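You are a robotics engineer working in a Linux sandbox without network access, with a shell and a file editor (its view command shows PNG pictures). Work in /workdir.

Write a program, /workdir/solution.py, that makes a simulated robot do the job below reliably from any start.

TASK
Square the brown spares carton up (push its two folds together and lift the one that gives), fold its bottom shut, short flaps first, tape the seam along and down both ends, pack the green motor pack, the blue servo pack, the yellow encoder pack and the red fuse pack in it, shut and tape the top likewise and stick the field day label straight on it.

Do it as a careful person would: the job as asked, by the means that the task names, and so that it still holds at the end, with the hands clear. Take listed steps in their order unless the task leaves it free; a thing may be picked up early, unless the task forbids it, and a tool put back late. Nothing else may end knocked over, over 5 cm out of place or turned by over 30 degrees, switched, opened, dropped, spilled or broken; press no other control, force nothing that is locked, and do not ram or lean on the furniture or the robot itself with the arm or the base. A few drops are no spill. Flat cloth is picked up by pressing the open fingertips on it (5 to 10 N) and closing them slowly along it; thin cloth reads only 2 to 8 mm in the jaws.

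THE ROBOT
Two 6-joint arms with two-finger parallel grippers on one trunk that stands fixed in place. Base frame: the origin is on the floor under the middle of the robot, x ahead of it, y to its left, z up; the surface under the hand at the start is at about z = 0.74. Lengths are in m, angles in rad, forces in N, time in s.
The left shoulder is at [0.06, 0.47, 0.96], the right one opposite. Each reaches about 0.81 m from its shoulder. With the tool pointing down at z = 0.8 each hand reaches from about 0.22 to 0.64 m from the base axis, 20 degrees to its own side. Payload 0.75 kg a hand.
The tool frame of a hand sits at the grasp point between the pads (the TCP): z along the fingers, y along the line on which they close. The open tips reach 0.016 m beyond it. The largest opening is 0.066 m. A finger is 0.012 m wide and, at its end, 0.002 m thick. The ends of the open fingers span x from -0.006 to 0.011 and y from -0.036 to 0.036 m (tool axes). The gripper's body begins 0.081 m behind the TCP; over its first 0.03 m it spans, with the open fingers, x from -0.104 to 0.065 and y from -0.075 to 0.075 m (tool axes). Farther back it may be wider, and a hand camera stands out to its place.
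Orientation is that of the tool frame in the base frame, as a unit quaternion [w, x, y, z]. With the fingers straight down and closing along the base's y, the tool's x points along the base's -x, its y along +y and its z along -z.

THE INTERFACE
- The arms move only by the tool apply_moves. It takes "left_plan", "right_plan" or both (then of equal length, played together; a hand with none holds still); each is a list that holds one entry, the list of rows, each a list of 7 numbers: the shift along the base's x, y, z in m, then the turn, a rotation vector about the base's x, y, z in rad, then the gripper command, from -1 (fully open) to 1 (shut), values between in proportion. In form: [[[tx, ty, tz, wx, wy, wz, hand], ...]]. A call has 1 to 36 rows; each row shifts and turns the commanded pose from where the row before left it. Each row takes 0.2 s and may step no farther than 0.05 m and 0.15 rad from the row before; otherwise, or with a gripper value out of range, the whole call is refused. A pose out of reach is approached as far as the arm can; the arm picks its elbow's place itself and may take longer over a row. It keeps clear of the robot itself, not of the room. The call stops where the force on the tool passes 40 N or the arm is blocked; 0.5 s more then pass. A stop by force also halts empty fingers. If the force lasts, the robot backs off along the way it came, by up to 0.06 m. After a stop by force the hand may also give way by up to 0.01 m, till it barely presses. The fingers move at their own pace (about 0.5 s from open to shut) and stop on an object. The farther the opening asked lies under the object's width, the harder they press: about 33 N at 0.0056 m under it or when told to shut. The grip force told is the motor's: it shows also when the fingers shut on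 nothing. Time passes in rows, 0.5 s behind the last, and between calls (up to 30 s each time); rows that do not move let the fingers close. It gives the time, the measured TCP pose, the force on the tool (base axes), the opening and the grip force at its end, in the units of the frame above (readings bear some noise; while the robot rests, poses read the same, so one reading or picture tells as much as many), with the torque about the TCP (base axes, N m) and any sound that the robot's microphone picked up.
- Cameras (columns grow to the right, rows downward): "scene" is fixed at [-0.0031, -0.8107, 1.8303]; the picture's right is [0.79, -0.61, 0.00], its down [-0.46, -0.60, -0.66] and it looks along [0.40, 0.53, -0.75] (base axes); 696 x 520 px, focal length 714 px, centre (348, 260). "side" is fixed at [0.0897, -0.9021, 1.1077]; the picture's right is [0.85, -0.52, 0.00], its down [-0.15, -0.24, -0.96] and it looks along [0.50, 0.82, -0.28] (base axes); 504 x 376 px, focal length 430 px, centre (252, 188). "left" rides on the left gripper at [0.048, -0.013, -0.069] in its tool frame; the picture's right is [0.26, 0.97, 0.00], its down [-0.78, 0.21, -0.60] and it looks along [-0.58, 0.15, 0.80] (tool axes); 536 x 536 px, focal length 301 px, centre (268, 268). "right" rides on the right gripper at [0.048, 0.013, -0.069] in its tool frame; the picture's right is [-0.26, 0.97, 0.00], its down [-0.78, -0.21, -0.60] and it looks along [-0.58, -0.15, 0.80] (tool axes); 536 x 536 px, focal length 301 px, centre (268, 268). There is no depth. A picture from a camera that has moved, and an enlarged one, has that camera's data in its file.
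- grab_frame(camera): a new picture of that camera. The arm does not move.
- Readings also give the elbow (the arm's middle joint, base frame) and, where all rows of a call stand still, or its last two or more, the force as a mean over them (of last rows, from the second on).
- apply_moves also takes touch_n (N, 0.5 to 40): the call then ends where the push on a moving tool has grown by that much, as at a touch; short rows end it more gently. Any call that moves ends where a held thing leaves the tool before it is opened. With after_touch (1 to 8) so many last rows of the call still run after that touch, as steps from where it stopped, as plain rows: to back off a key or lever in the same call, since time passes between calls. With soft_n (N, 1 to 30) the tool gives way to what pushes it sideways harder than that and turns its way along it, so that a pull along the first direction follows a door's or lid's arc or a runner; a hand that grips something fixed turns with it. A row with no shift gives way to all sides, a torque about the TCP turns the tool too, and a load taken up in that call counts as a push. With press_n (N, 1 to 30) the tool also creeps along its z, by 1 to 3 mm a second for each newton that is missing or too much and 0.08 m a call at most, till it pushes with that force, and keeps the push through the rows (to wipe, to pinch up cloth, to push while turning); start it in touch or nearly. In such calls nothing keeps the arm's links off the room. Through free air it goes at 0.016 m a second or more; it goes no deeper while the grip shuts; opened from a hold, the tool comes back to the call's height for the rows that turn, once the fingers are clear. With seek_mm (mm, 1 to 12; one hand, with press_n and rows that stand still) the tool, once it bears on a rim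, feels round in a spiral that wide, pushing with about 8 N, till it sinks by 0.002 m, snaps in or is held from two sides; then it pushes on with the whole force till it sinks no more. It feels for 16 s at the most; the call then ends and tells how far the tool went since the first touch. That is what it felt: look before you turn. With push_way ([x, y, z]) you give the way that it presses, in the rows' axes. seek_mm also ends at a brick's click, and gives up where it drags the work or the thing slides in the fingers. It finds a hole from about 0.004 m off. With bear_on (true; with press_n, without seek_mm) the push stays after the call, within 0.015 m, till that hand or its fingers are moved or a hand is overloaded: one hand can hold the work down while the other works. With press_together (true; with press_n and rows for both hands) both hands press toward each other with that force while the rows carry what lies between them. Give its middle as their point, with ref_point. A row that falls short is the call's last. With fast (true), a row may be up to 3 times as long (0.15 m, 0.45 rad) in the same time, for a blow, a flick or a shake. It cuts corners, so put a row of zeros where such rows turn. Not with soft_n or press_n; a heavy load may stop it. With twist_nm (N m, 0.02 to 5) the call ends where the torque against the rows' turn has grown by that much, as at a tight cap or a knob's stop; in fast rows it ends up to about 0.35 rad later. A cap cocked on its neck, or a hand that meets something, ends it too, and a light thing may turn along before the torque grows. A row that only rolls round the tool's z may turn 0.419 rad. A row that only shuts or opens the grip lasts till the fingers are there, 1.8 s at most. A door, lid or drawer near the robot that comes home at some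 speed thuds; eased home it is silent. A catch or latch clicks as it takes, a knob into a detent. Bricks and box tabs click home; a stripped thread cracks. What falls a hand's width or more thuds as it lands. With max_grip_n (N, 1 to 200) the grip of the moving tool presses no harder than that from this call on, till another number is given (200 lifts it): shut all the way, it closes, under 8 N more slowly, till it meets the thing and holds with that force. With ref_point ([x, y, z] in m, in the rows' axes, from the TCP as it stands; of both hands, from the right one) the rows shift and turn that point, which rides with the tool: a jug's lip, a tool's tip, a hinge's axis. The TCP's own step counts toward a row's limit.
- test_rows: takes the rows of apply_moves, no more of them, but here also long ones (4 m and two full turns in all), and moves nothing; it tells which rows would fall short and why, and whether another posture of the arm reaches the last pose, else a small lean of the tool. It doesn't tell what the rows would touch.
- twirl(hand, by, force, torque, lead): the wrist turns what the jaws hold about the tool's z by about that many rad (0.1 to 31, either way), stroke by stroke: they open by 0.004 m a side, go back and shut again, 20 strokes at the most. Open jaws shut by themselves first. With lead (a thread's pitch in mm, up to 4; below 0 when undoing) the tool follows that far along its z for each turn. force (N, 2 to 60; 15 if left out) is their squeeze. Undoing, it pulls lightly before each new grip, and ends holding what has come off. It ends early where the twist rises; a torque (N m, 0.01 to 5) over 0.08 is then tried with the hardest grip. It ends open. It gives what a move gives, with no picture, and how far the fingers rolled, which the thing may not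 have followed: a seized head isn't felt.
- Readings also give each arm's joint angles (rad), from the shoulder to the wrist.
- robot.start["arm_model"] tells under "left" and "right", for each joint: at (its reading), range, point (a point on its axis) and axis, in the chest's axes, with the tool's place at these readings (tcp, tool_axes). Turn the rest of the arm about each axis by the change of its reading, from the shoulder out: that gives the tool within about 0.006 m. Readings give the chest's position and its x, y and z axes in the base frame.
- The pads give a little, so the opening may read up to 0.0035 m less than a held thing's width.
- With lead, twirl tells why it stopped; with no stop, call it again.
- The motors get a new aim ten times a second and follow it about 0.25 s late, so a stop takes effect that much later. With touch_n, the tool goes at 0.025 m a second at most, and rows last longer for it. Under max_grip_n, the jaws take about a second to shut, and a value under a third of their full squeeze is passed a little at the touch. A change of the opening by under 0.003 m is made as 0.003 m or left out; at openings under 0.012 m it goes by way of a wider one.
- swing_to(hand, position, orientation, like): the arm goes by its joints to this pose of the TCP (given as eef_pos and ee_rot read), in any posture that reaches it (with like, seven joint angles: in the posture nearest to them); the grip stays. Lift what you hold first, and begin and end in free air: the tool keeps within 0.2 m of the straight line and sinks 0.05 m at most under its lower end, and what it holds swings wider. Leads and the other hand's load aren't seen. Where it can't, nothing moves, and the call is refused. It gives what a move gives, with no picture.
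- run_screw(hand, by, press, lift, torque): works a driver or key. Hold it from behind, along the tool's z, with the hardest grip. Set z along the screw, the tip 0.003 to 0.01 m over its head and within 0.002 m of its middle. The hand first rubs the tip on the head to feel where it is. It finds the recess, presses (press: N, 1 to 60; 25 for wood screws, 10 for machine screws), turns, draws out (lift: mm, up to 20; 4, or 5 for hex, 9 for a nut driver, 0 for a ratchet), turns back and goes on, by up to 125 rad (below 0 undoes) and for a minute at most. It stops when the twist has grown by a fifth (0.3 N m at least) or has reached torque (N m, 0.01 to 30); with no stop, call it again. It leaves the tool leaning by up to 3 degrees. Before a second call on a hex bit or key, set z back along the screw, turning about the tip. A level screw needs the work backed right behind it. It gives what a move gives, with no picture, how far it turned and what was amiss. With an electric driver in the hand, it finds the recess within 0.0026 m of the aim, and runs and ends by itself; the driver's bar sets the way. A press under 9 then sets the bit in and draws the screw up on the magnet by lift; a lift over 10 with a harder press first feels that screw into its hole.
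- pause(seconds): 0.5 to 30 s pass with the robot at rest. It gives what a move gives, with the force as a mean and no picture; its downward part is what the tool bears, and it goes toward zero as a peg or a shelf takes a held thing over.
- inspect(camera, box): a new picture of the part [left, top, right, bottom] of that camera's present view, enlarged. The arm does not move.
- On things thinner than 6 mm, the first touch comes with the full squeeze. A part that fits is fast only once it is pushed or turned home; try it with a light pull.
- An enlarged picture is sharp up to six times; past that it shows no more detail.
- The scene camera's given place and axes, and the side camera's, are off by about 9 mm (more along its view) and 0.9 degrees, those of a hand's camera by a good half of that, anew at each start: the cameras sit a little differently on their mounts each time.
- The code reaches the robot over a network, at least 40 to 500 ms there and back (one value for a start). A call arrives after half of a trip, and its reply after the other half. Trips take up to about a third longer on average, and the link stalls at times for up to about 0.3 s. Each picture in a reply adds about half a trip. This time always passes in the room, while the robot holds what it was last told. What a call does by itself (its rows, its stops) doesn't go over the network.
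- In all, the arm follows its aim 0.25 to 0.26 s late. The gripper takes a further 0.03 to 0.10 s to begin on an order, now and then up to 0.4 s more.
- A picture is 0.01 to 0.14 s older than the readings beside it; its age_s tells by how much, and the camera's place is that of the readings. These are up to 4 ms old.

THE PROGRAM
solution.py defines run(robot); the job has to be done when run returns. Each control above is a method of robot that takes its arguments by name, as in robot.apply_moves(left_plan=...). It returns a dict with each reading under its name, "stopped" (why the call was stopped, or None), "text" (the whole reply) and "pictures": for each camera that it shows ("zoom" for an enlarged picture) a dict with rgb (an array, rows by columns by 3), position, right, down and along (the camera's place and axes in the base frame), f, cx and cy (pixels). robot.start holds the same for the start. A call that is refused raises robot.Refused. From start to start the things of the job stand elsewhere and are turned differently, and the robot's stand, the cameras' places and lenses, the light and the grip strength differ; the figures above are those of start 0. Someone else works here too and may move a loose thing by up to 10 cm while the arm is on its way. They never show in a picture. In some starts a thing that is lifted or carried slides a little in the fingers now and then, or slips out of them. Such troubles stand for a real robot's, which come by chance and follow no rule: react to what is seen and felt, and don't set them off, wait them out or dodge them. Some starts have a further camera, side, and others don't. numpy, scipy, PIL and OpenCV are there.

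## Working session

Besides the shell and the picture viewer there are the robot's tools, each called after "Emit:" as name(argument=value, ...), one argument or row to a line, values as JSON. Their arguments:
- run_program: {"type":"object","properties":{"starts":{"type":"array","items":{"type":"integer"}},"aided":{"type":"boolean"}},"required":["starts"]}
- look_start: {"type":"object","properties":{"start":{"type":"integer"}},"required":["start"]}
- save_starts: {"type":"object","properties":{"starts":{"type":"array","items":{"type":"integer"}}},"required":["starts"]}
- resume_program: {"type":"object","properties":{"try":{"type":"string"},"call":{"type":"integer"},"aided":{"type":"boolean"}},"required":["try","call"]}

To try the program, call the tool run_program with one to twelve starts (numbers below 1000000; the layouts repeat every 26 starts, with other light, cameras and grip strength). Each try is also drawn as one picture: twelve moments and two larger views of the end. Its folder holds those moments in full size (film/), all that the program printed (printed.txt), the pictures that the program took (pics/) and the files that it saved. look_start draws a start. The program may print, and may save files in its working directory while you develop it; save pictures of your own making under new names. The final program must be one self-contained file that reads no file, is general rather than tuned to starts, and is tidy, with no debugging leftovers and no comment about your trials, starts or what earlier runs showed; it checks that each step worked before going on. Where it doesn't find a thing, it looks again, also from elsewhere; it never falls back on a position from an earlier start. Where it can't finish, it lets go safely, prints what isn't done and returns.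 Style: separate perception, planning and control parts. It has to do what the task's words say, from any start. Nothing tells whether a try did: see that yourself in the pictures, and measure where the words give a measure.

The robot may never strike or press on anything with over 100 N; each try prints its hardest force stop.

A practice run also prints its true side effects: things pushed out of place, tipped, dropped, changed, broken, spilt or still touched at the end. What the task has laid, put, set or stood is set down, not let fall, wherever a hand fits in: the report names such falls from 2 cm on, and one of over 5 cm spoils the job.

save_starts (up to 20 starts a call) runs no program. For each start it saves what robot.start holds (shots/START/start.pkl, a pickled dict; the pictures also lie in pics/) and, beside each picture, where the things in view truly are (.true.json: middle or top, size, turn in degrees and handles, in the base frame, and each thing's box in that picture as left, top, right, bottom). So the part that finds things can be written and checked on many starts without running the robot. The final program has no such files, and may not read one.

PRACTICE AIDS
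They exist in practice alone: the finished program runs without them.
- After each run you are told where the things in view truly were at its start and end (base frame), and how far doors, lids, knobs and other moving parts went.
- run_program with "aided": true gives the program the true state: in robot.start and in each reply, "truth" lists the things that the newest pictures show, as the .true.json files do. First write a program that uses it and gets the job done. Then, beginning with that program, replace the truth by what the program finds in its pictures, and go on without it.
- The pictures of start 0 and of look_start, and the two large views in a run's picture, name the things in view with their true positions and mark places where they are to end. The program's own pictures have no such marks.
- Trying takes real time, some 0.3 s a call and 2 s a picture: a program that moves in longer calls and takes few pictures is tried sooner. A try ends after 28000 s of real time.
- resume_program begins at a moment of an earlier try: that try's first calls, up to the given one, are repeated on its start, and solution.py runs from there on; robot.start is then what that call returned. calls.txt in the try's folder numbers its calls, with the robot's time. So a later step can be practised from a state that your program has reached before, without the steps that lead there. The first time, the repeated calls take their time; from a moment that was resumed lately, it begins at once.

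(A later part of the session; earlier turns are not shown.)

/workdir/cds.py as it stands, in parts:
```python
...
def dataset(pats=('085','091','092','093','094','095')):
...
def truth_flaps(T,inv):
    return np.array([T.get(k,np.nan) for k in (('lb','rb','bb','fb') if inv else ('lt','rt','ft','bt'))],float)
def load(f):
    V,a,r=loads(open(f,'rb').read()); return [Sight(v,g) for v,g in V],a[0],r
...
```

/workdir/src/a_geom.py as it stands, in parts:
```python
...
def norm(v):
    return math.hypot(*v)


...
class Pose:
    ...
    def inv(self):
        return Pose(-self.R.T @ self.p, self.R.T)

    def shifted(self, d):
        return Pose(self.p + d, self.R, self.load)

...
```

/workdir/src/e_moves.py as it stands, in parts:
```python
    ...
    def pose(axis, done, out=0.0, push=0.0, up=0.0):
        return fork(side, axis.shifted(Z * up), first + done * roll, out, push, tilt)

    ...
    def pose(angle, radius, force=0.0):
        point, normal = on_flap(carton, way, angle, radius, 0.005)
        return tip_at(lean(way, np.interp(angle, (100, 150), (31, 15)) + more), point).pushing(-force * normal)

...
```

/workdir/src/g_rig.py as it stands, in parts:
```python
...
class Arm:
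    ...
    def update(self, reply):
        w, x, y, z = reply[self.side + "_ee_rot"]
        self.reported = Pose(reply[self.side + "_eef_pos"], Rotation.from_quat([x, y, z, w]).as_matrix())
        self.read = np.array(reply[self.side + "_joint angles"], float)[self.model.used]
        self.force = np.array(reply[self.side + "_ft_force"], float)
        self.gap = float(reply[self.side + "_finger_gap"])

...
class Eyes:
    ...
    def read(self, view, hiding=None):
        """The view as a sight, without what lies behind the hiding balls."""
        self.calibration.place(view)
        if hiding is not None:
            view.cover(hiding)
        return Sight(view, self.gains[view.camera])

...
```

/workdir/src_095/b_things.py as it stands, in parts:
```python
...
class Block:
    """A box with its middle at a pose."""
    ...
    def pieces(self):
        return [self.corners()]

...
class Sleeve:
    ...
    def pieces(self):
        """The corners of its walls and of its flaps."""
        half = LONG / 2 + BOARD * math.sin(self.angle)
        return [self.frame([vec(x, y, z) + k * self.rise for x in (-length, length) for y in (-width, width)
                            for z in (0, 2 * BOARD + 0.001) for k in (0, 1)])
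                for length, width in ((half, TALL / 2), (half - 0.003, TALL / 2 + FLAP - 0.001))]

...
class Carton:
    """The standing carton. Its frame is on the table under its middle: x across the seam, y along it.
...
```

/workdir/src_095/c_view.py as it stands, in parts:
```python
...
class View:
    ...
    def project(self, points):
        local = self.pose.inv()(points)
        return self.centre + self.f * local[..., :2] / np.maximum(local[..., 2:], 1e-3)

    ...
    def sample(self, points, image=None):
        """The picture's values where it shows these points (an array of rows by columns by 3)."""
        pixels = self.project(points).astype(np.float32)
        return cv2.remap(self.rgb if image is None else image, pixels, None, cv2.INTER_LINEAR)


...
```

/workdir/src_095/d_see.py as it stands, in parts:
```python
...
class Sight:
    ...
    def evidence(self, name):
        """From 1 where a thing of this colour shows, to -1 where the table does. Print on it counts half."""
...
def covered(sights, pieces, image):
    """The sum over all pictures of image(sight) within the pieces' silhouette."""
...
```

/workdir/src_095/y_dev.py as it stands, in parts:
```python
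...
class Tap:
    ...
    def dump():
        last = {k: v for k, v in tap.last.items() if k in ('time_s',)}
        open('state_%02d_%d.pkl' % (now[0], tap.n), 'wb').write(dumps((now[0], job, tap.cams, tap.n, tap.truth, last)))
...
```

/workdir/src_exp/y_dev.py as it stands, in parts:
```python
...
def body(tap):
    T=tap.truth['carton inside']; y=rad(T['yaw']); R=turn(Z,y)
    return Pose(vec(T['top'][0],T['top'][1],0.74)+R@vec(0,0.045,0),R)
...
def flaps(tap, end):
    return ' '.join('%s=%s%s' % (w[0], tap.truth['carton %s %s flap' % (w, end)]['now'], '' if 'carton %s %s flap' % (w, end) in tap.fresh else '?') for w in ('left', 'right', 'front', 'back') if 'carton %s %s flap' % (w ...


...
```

View /workdir/v/a.png

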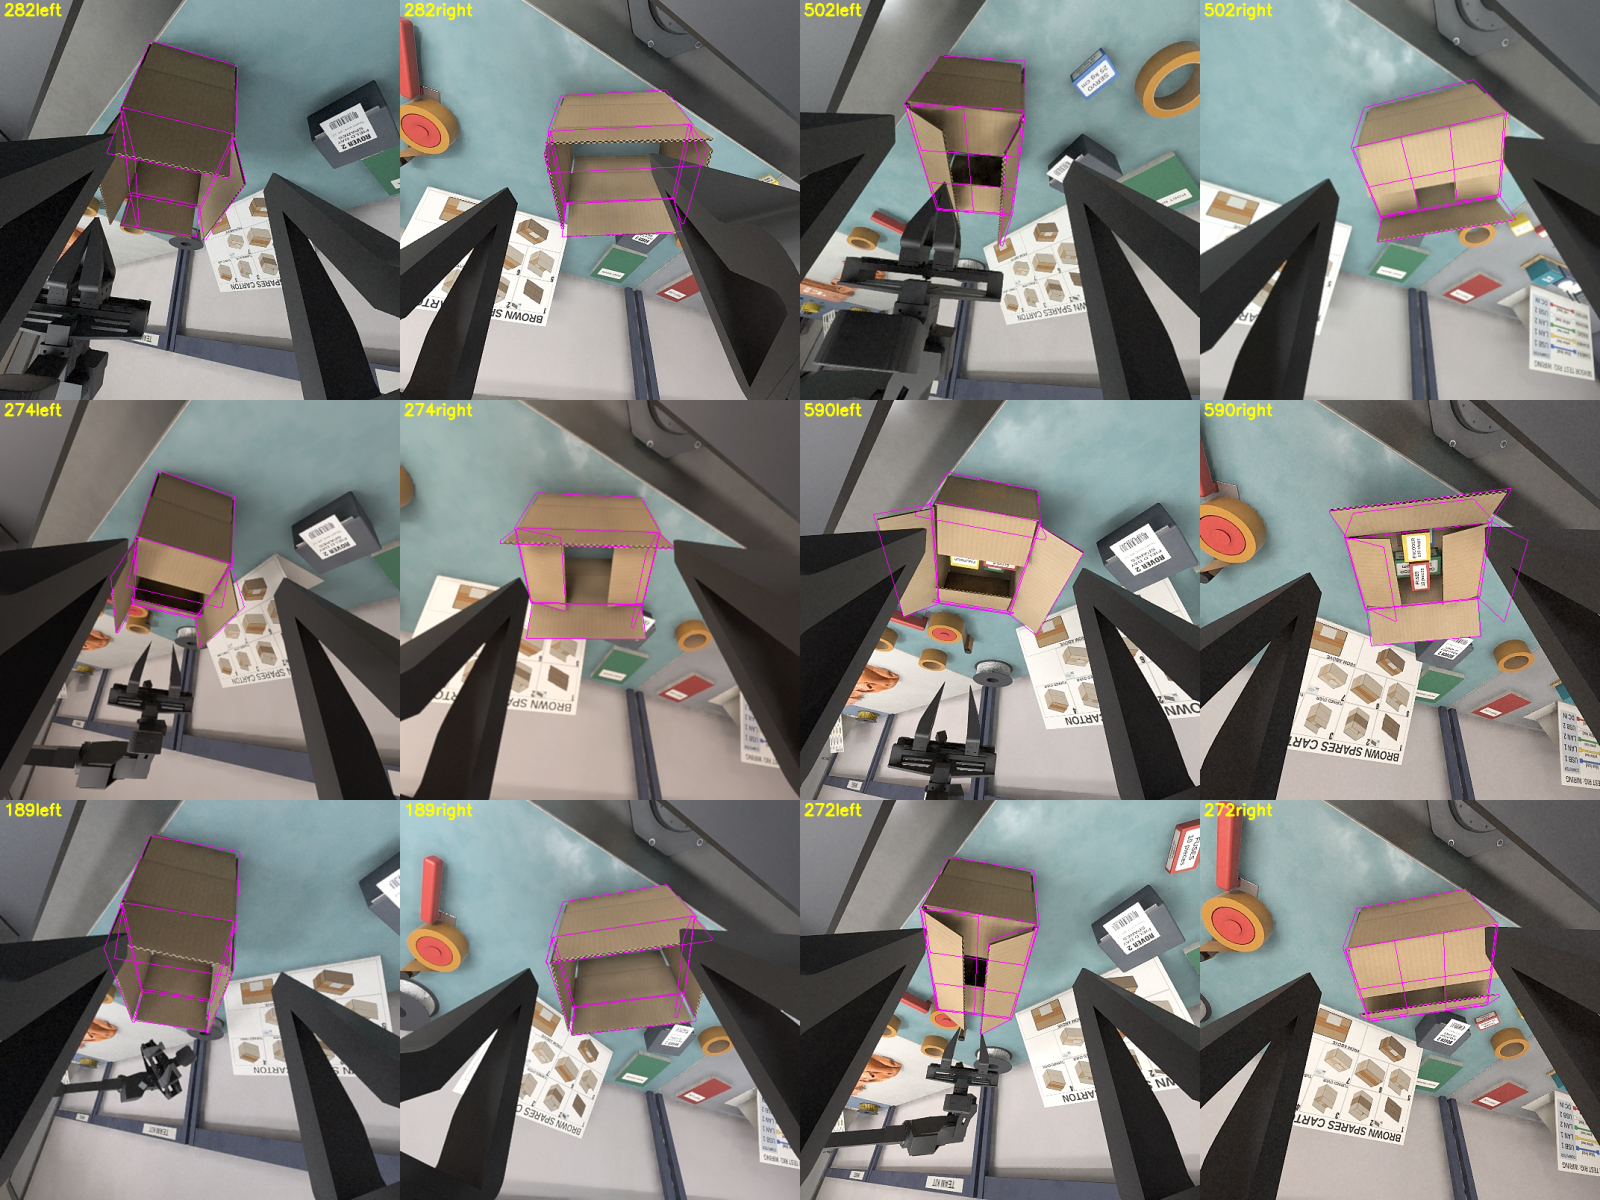

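```bash
cd /workdir && cat > t50.py <<'E'
import sys
src=open('cds.py').read().split("if __name__")[0]; exec(src)
P=dict(blur=1.0,cap=0.06,base=0.35,prior=0.03,side=1.0,sil=0.0,play=2)
for a in sys.argv[1:]:
    k,v=a.split('='); P[k]=float(v)
@functools.lru_cache(8)
def slopes(s):
    L=cv2.GaussianBlur(np.log(s.light+0.05),(0,0),P['blur']*0.7)
    gx,gy=cv2.Sobel(L,-1,1,0,scale=1/8),cv2.Sobel(L,-1,0,1,scale=1/8)
    return np.dstack([gx,gy])
def hides(block,eye,points):
    o,d=block.pose.inv()(eye),(points-eye)@block.pose.R+1e-12
    a,b=(-block.size/2-o)/d,(block.size/2-o)/d
    near,far=np.minimum(a,b).max(-1),np.maximum(a,b).min(-1)
    return (near<far)&(near<0.985)&(far>0)
def flap_scores(S,c,k,angles):
    blocks=c.blocks(); body=blocks[0]; body=Block(body.pose.shifted(-Z*0.01),body.size)
    others=[body]+[b for i,b in enumerate(blocks[1:]) if i!=k]
    loc=np.array([(0,y,0.5) for y in np.linspace(-0.45,0.45,14)]+[(0,y,z) for y in (-0.5,0.5) for z in np.linspace(-0.1,0.45,5)])
    dirs=np.array([(0,1,0)]*14+[(0,0,1)]*10,float); w=np.r_[np.ones(14),np.full(10,P['side'])]
    pts=[];tan=[]
    for a in angles:
        f=c.flaps.copy(); f[k]=a; b=Carton(c.frame,c.inverted,f).blocks()[1+k]
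        pts.append(b.pose(loc*b.size)); tan.append(dirs@b.pose.R.T)
    pts=np.array(pts); tan=np.array(tan); tot=np.zeros(len(angles))
    for s in S:
        v=s.view; px=v.project(pts); t=v.project(pts+0.002*tan)-px; n=np.dstack([-t[...,1],t[...,0]]); n/=np.linalg.norm(n,axis=2,keepdims=True)
        vis=v.sample(pts,v.clear)>0
        for b in others: vis&=~hides(b,v.pose.p,pts)
        G=slopes(s); best=0
        for o in np.arange(-P['play'],P['play']+0.1):
            g=cv2.remap(G,(px+o*n).astype(np.float32),None,cv2.INTER_LINEAR)
            best=np.maximum(best,np.abs((g*n).sum(2)))
        tot+=(vis*w*(np.minimum(best/P['cap'],1)-P['base'])).sum(1)/w.sum()
    return tot
def refine(S,c,g):
    angles=np.radians(np.arange(-100,91,2.))
    c=Carton(c.frame,c.inverted,g.flaps)
    for k in (2,3,0,1,2,3):
        sc=flap_scores(S,c,k,angles)-P['prior']*np.abs(angles-g.flaps[k])
        f=c.flaps.copy(); f[k]=angles[sc.argmax()]; c=Carton(c.frame,c.inverted,f)
    return c
if __name__=='__main__':
    E=[];E0=[]
    for f,T,pos,yaw in dataset():
        if '095_start8' in f and int(f[-20:-17])>=25: continue
        S,g,r=load(f)
        if r is None or abs(pos[2]-(0.911 if g.inverted else 0.748))>0.01: continue
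        t=np.minimum(truth_flaps(T,g.inverted),90); c=refine(S,r,g)
        e=np.degrees(c.flaps)-t; E.append(e); E0.append(np.degrees(r.flaps)-t)
        if P.get('v') and np.nanmax(np.abs(e),initial=0)>12: print(f[5:-16],len(S),'guess',np.degrees(g.flaps).round(),'old',np.degrees(r.flaps).round(),'new',np.degrees(c.flaps).round(),'true',t)
    E=np.abs(E);E0=np.abs(E0)
    print(sys.argv[1:],len(E),'old',(E0>12).sum(0),'new',(E>12).sum(0),(E>25).sum(0),np.nanmedian(E,0).round(1))
E
python3 t50.py v=1 | cut -c1-190
```

```text
085_start1/f_227 2 guess [90. 90. 52. 52.] old [90. 90. 54. 67.] new [84. 22. 54. 54.] true [90. 88. 52. 52.]
085_start2/f_211 2 guess [90. 90. 52. 52.] old [90. 90. 54. 66.] new [80. 30. 54. 50.] true [89. 87. 52. 52.]
085_start2/f_288 2 guess [90. 90. 90. 90.] old [83. 90. 85. 84.] new [-46. -66.  20. -28.] true [90. 90. 90. 90.]
085_start2/f_472 1 guess [ -5.   2. -67. -67.] old [ -5. -13. -69. -65.] new [ -2.  -6. -74.  12.] true [  0.   0. -68. -65.]
085_start2/f_510 1 guess [ -5. -13. -69. -65.] old [ -5. -25. -69. -66.] new [ -2. -16. -70.   2.] true [  0.   0. -68. -65.]
085_start2/f_548 1 guess [ -5. -25. -69. -66.] old [ -5. -22. -69. -66.] new [ -2. -16. -76.   2.] true [  0.   0. -68. -65.]
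085_start2/f_585 1 guess [ -5. -22. -69. -66.] old [ -5. -26. -68. -66.] new [ -4. -14. -68.   2.] true [  0.   0. -68. -65.]
085_start3/f_288 2 guess [90. 90. 52. 52.] old [90. 90. 53. 55.] new [80. 20. 52. 52.] true [90. 90. 53. 52.]
085_start3/f_309 2 guess [90. 90. 53. 55.] old [82. 86. 51. 56.] new [ 82. -34.  52.  52.] true [90. 90. 52. 52.]
085_start3/f_364 2 guess [90. 90. 90. 90.] old [90. 90. 87. 89.] new [-48.  16.  14.  26.] true [90. 90. 90. 90.]
085_start3/f_681 2 guess [90. 90. 90. 90.] old [90. 90. 90. 87.] new [-60.  88.  16. -48.] true [90. 90. 90. 90.]
085_start3/f_707 2 guess [90. 90. 90. 87.] old [79. 81. 90. 90.] new [ -8. -24.  28.   0.] true [90. 90. 90. 90.]
085_start4/f_302 2 guess [81. 81. 51. 52.] old [79. 89. 52. 49.] new [80. 14. 52. 50.] true [89. 90. 52. 52.]
085_start4/f_359 2 guess [90. 90. 90. 90.] old [77. 80. 83. 85.] new [-44.  20. -70. -28.] true [90. 90. 90. 90.]
085_start4/f_386 2 guess [77. 80. 83. 85.] old [80. 88. 87. 89.] new [-44.  16.  14. -30.] true [90. 90. 90. 90.]
085_start5/f_286 2 guess [90. 90. 52. 52.] old [56. 33. 16. 53.] new [86. 22. 16. 44.] true [88. 86. 16. 42.]
085_start5/f_330 2 guess [56. 35. 52. 52.] old [56. 27. 15. 50.] new [86. 22. 14. 40.] true [88. 86. 15. 42.]
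085_start6/f_254 2 guess [90. 90. 52. 52.] old [83. 86. 54. 52.] new [82. 20. 54. 68.] true [89. 90. 53. 53.]
085_start6/f_275 2 guess [83. 86. 54. 52.] old [82. 86. 52. 56.] new [78. 18. 52. 50.] true [88. 90. 52. 52.]
085_start6/f_333 2 guess [90. 90. 90. 90.] old [90. 90. 83. 70.] new [-46.  18.  14. -26.] true [90. 90. 90. 90.]
085_start6/f_642 2 guess [90. 90. 90. 90.] old [90. 90. 88. 85.] new [ 84.  14.  14. -28.] true [90. 90. 90. 90.]
085_start6/f_700 2 guess [90. 90. 88. 85.] old [90. 90. 87. 90.] new [-20. -30.  36. -16.] true [90. 90. 90. 90.]
085_start7/f_232 2 guess [90. 90. 52. 52.] old [90. 90. 54. 68.] new [82. 20. 52. 52.] true [89. 88. 52. 52.]
085_start7/f_253 2 guess [90. 90. 54. 68.] old [86. 86. 53. 63.] new [82. 16. 52. 50.] true [89. 88. 52. 52.]
085_start7/f_310 2 guess [90. 90. 90. 90.] old [90. 90. 80. 80.] new [-46.  18.  14. -28.] true [90. 90. 90. 90.]
085_start7/f_654 2 guess [90. 90. 90. 90.] old [90. 90. 90. 88.] new [-30.  12.  14. -28.] true [90. 90. 90. 90.]
085_start9/f_287 2 guess [86. 81. 53. 50.] old [82. 84. 51. 51.] new [80. 14. 52. 54.] true [89. 88. 52. 52.]
085_start9/f_345 2 guess [90. 90. 90. 90.] old [83. 82. 83. 84.] new [-42.  14.  14. -26.] true [90. 90. 90. 90.]
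085_start9/f_721 2 guess [24. 80. 39. 40.] old [15. 90. 41. 90.] new [-32.  90.  40.  38.] true [90. 90. 38. 43.]
091_start0/f_217 2 guess [ 24.   3. -17. -17.] old [  6.   3. -15. -13.] new [  0.   2. -18.   6.] true [  0.   0. -15. -10.]
091_start0/f_283 2 guess [90. 90. 48. 48.] old [84. 86. 57. 65.] new [80. 16. 52. 54.] true [90. 90. 53. 53.]
095_start11/f_247 2 guess [90. 90. 48. 48.] old [90. 90. 53. 53.] new [84. 18. 50. 56.] true [90. 90. 53. 52.]
095_start11/f_272 2 guess [90. 90. 53. 53.] old [90. 90. 52. 90.] new [76. 80. 50. 52.] true [90. 90. 52. 52.]
095_start11/f_336 2 guess [90. 90. 90. 90.] old [90. 90. 88. 67.] new [-30.  16.  46. -28.] true [90. 90. 90. 90.]
095_start11/f_563 2 guess [  2.  -2. -59. -52.] old [ -9.   1. -54. -50.] new [ 90.   2. -60. -48.] true [  0.   0. -52. -48.]
095_start12/f_266 2 guess [90. 90. 48. 48.] old [86. 86. 57. 64.] new [ 82. -62.  54.  54.] true [90. 90. 53. 53.]
095_start12/f_292 2 guess [86. 86. 57. 64.] old [86. 86. 55. 65.] new [84. 16. 52. 54.] true [90. 90. 52. 52.]
095_start12/f_355 2 guess [90. 90. 90. 90.] old [90. 90. 88. 68.] new [-30.  16.  12. -28.] true [90. 90. 90. 90.]
095_start12/f_583 2 guess [  4.  -1. -62. -52.] old [ 20.   1. -57. -50.] new [ 84.   2. -60. -50.] true [  1.   0. -53. -48.]
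095_start12/f_701 2 guess [90. 90. 90. 90.] old [90. 90. 90. 89.] new [-30.  18.  10. -26.] true [90. 90. 90. 90.]
095_start13/f_569 2 guess [ 90.  90. -17. -11.] old [90. 90. 17. 90.] new [88. 18. 18. 48.] true [90. 90. 17. 51.]
095_start13/f_576 2 guess [90. 90. 17. 90.] old [90. 81. 17. 90.] new [88. 18. 18. 48.] true [90. 90. 17. 51.]
095_start14/f_293 2 guess [ -6.   5. -17. -17.] old [-10.   6. -13.   4.] new [  0.   4. -14.   4.] true [  0.   0. -13.  -9.]
095_start15/f_362 2 guess [90. 90. 48. 48.] old [90. 86. 54. 58.] new [80. 20. 54. 48.] true [90. 90. 53. 53.]
095_start15/f_450 2 guess [90. 90. 90. 90.] old [81. 90. 82. 65.] new [-30.  22.   6. -28.] true [90. 90. 90. 90.]
095_start15/f_771 2 guess [  1.  -1. -54. -58.] old [  9.   3. -50. -53.] new [ 86.   0. -48. -52.] true [  1.   0. -54. -50.]
095_start15/f_796 2 guess [ 90.  90. -50. -53.] old [ 90.  90. -52. -54.] new [ 88.  88. -58.  90.] true [ 90.  90. -53. -50.]
095_start17/f_281 2 guess [90. 90. 48. 48.] old [90. 90. 54. 55.] new [82. 18. 48. 50.] true [90. 90. 53. 53.]Traceback (most recent call last):
  File "/workdir/t50.py", line 46, in <module>
    if '095_start8' in f and int(f[-20:-17])>=25: continue
                             ~~~^^^^^^^^^^^^
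ValueError: invalid literal for int() with base 10: '_25'
```

```bash
cd /workdir && python3 - <<'E'
s=open('t50.py').read()
s=s.replace("int(f[-20:-17])>=25","int(f[-19:-16])>=250")
s=s.replace("""        sc=flap_scores(S,c,k,angles)-P['prior']*np.abs(angles-g.flaps[k])
""","""        sc=flap_scores(S,c,k,angles)-P['prior']*np.abs(angles-g.flaps[k])
        def cov(a):
            f=c.flaps.copy(); f[k]=a; return covered(S,Carton(c.frame,c.inverted,f).pieces(),lambda s:s.evidence('brown'))
        cv=np.array([cov(a) for a in angles[::4]]); cv=np.interp(angles,angles[::4],cv); sc=sc+P['sil']*(cv/cv.max()-1)
""").replace("np.arange(-100,91,2.)","np.arange(-102,91,2.)").replace("sil=0.0","sil=20.0").replace("c=Carton(c.frame,c.inverted,g.flaps)","c=Carton(c.frame,c.inverted,c.flaps if P.get('fit') else g.flaps)")
open('t50.py','w').write(s)
E
nproc; (python3 t50.py v=1 sil=30 prior=0.1 | cut -c1-190 > /tmp/o0) & 
for a in "sil=30 prior=0.1 base=0.5" "sil=30 prior=0.1 cap=0.1" "sil=30 prior=0.2" ; do python3 t50.py $a & done; wait; cat /tmp/o0
```

```text
2
['sil=30', 'prior=0.1', 'cap=0.1'] 229 old [52 18  0 28] new [ 2 13  1  5] [ 2 10  1  4] [1. 2. 1. 2.]
['sil=30', 'prior=0.1', 'base=0.5'] 229 old [52 18  0 28] new [ 3 11  2 10] [2 9 2 4] [1. 2. 2. 3.]
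['sil=30', 'prior=0.2'] 229 old [52 18  0 28] new [ 2 14  3  7] [ 2 11  3  2] [1. 2. 2. 2.]
085_start1/f_227 2 guess [90. 90. 52. 52.] old [90. 90. 54. 67.] new [84. 82. 54. 66.] true [90. 88. 52. 52.]
085_start2/f_211 2 guess [90. 90. 52. 52.] old [90. 90. 54. 66.] new [80. 30. 54. 70.] true [89. 87. 52. 52.]
085_start2/f_510 1 guess [ -5. -13. -69. -65.] old [ -5. -25. -69. -66.] new [ -4. -14. -70. -64.] true [  0.   0. -68. -65.]
085_start2/f_548 1 guess [ -5. -25. -69. -66.] old [ -5. -22. -69. -66.] new [ -2. -26. -70. -64.] true [  0.   0. -68. -65.]
085_start2/f_585 1 guess [ -5. -22. -69. -66.] old [ -5. -26. -68. -66.] new [ -4. -22. -70. -70.] true [  0.   0. -68. -65.]
085_start3/f_364 2 guess [90. 90. 90. 90.] old [90. 90. 87. 89.] new [86. 64. 84. 26.] true [90. 90. 90. 90.]
085_start3/f_707 2 guess [90. 90. 90. 87.] old [79. 81. 90. 90.] new [88. 88. 28.  0.] true [90. 90. 90. 90.]
085_start4/f_359 2 guess [90. 90. 90. 90.] old [77. 80. 83. 85.] new [90. 58. 42. 90.] true [90. 90. 90. 90.]
085_start5/f_286 2 guess [90. 90. 52. 52.] old [56. 33. 16. 53.] new [86. 26. 18. 48.] true [88. 86. 16. 42.]
085_start5/f_310 2 guess [56. 33. 16. 53.] old [56. 35. 14. 69.] new [86. 84. 12. 64.] true [88. 86. 14. 42.]
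085_start5/f_330 2 guess [56. 35. 52. 52.] old [56. 27. 15. 50.] new [86. 22. 14. 42.] true [88. 86. 15. 42.]
085_start5/f_374 2 guess [65. 38. 52. 52.] old [35. 42. 14. 43.] new [86. 22. 14. 48.] true [88. 85. 13. 42.]
085_start5/f_418 2 guess [64. 36. 52. 52.] old [39. 44. 13. 54.] new [86. 24. 12. 48.] true [88. 85. 14. 42.]
085_start5/f_442 2 guess [39. 44. 13. 54.] old [57. 37. 12. 64.] new [86. 80. 10. 66.] true [88. 84. 12. 41.]
085_start5/f_462 2 guess [57. 37. 52. 52.] old [57. 43. 13. 53.] new [82. 24. 14. 50.] true [88. 85. 14. 42.]
085_start6/f_275 2 guess [83. 86. 54. 52.] old [82. 86. 52. 56.] new [78. 18. 52. 56.] true [88. 90. 52. 52.]
085_start6/f_333 2 guess [90. 90. 90. 90.] old [90. 90. 83. 70.] new [90. 18. 44. 82.] true [90. 90. 90. 90.]
085_start6/f_700 2 guess [90. 90. 88. 85.] old [90. 90. 87. 90.] new [ 52.  38.  38. -16.] true [90. 90. 90. 90.]
085_start7/f_310 2 guess [90. 90. 90. 90.] old [90. 90. 80. 80.] new [90. 18. 90. 82.] true [90. 90. 90. 90.]
085_start9/f_345 2 guess [90. 90. 90. 90.] old [83. 82. 83. 84.] new [86. 58. 78. 44.] true [90. 90. 90. 90.]
091_start0/f_283 2 guess [90. 90. 48. 48.] old [84. 86. 57. 65.] new [80. 18. 52. 54.] true [90. 90. 53. 53.]
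095_start11/f_336 2 guess [90. 90. 90. 90.] old [90. 90. 88. 67.] new [86. 86. 84. 66.] true [90. 90. 90. 90.]
095_start12/f_292 2 guess [86. 86. 57. 64.] old [86. 86. 55. 65.] new [84. 84. 52. 68.] true [90. 90. 52. 52.]
095_start14/f_293 2 guess [ -6.   5. -17. -17.] old [-10.   6. -13.   4.] new [  0.   4. -14.   4.] true [  0.   0. -13.  -9.]
095_start14/f_502 2 guess [90. 81. 15. 53.] old [90. 89. 13. 90.] new [90. 88. 16. 86.] true [90. 90. 15. 51.]
095_start15/f_771 2 guess [  1.  -1. -54. -58.] old [  9.   3. -50. -53.] new [ 86.   2. -48. -54.] true [  1.   0. -54. -50.]
['v=1', 'sil=30', 'prior=0.1'] 229 old [52 18  0 28] new [ 2 17  4 12] [ 2 15  4  5] [2. 2. 2. 3.]
```

```bash
cd /workdir && cat > t51.py <<'E'
import sys
exec(open('t50.py').read().split("def refine")[0])
PR=[]
angles=np.radians(np.arange(-102,91,2.))
R=[]
for f,T,pos,yaw in dataset():
    if '095_start8' in f and int(f[-19:-16])>=250: continue
    S,g,r=load(f)
    if r is None or len(S)<2 or abs(pos[2]-(0.911 if g.inverted else 0.748))>0.01: continue
    t=np.minimum(truth_flaps(T,g.inverted),90)
    if np.isnan(t).any() or t.min()>80: continue
    c=Carton(r.frame,g.inverted,np.radians(t))
    for k in range(4):
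        if k<2 and t[2:].max()>5: continue
        def cov(a):
            f=c.flaps.copy(); f[k]=a; return covered(S,Carton(c.frame,c.inverted,f).pieces(),lambda s:s.evidence('brown'))
        cv=np.array([cov(a) for a in angles[::4]]); cv=np.interp(angles,angles[::4],cv); cv=cv/cv.max()-1
        out={}
        for cap,base,play,side in itertools.product((0.06,0.1,0.15),(0.3,0.5),(1,2),(1,2)):
            P.update(cap=cap,base=base,play=play,side=side); out[cap,base,play,side]=flap_scores(S,c,k,angles)
        R.append((f,k,t[k],g.inverted,cv,out))
pickle.dump(R,open('/tmp/R.pkl','wb'))
E
time python3 t51.py; cat > t52.py <<'E'
import pickle,numpy as np,itertools
R=pickle.load(open('/tmp/R.pkl','rb')); A=np.arange(-102,91,2.); print(len(R))
res=[]
for key in R[0][5]:
  for sil,prior in itertools.product((3,6,10,20),(0.03,0.07,0.12,0.2)):
    ok=[];bad=[]
    for f,k,t,inv,cv,out in R:
        for g in ((90,) if k<2 else (-17 if inv else -51,48)):
            e=abs(A[(out[key]+sil*cv-prior*np.radians(abs(A-g))).argmax()]-t)
            (ok if abs(g-t)<15 else bad).append(e)
    ok=np.array(ok);bad=np.array(bad)
    res.append((3*(ok>12).sum()+3*(ok>25).sum()+(bad>15).sum(),key,sil,prior,len(ok),(ok>12).sum(),(ok>25).sum(),len(bad),(bad>15).sum()))
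for r in sorted(res)[:14]: print(r)
E
python3 t52.py
```

```text
720
(np.int64(6), (0.1, 0.5, 2, 1), 20, 0.07, 316, np.int64(1), np.int64(0), 820, np.int64(3))
(np.int64(7), (0.1, 0.5, 1, 1), 20, 0.07, 316, np.int64(1), np.int64(0), 820, np.int64(4))
(np.int64(7), (0.15, 0.3, 2, 1), 6, 0.03, 316, np.int64(2), np.int64(0), 820, np.int64(1))
(np.int64(7), (0.15, 0.3, 2, 1), 10, 0.03, 316, np.int64(2), np.int64(0), 820, np.int64(1))
(np.int64(7), (0.15, 0.3, 2, 1), 20, 0.03, 316, np.int64(2), np.int64(0), 820, np.int64(1))
(np.int64(7), (0.15, 0.5, 2, 1), 6, 0.03, 316, np.int64(2), np.int64(0), 820, np.int64(1))
(np.int64(7), (0.15, 0.5, 2, 1), 10, 0.03, 316, np.int64(2), np.int64(0), 820, np.int64(1))
(np.int64(7), (0.15, 0.5, 2, 1), 20, 0.03, 316, np.int64(2), np.int64(0), 820, np.int64(1))
(np.int64(8), (0.1, 0.5, 2, 1), 20, 0.12, 316, np.int64(1), np.int64(0), 820, np.int64(5))
(np.int64(8), (0.15, 0.3, 1, 1), 20, 0.03, 316, np.int64(2), np.int64(0), 820, np.int64(2))
(np.int64(8), (0.15, 0.5, 2, 1), 3, 0.07, 316, np.int64(2), np.int64(0), 820, np.int64(2))
(np.int64(8), (0.15, 0.5, 2, 1), 6, 0.07, 316, np.int64(2), np.int64(0), 820, np.int64(2))
(np.int64(8), (0.15, 0.5, 2, 1), 10, 0.07, 316, np.int64(2), np.int64(0), 820, np.int64(2))
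(np.int64(8), (0.15, 0.5, 2, 1), 20, 0.07, 316, np.int64(2), np.int64(0), 820, np.int64(2))
real	6m44.847s
user	6m41.842s
sys	0m0.890s
```

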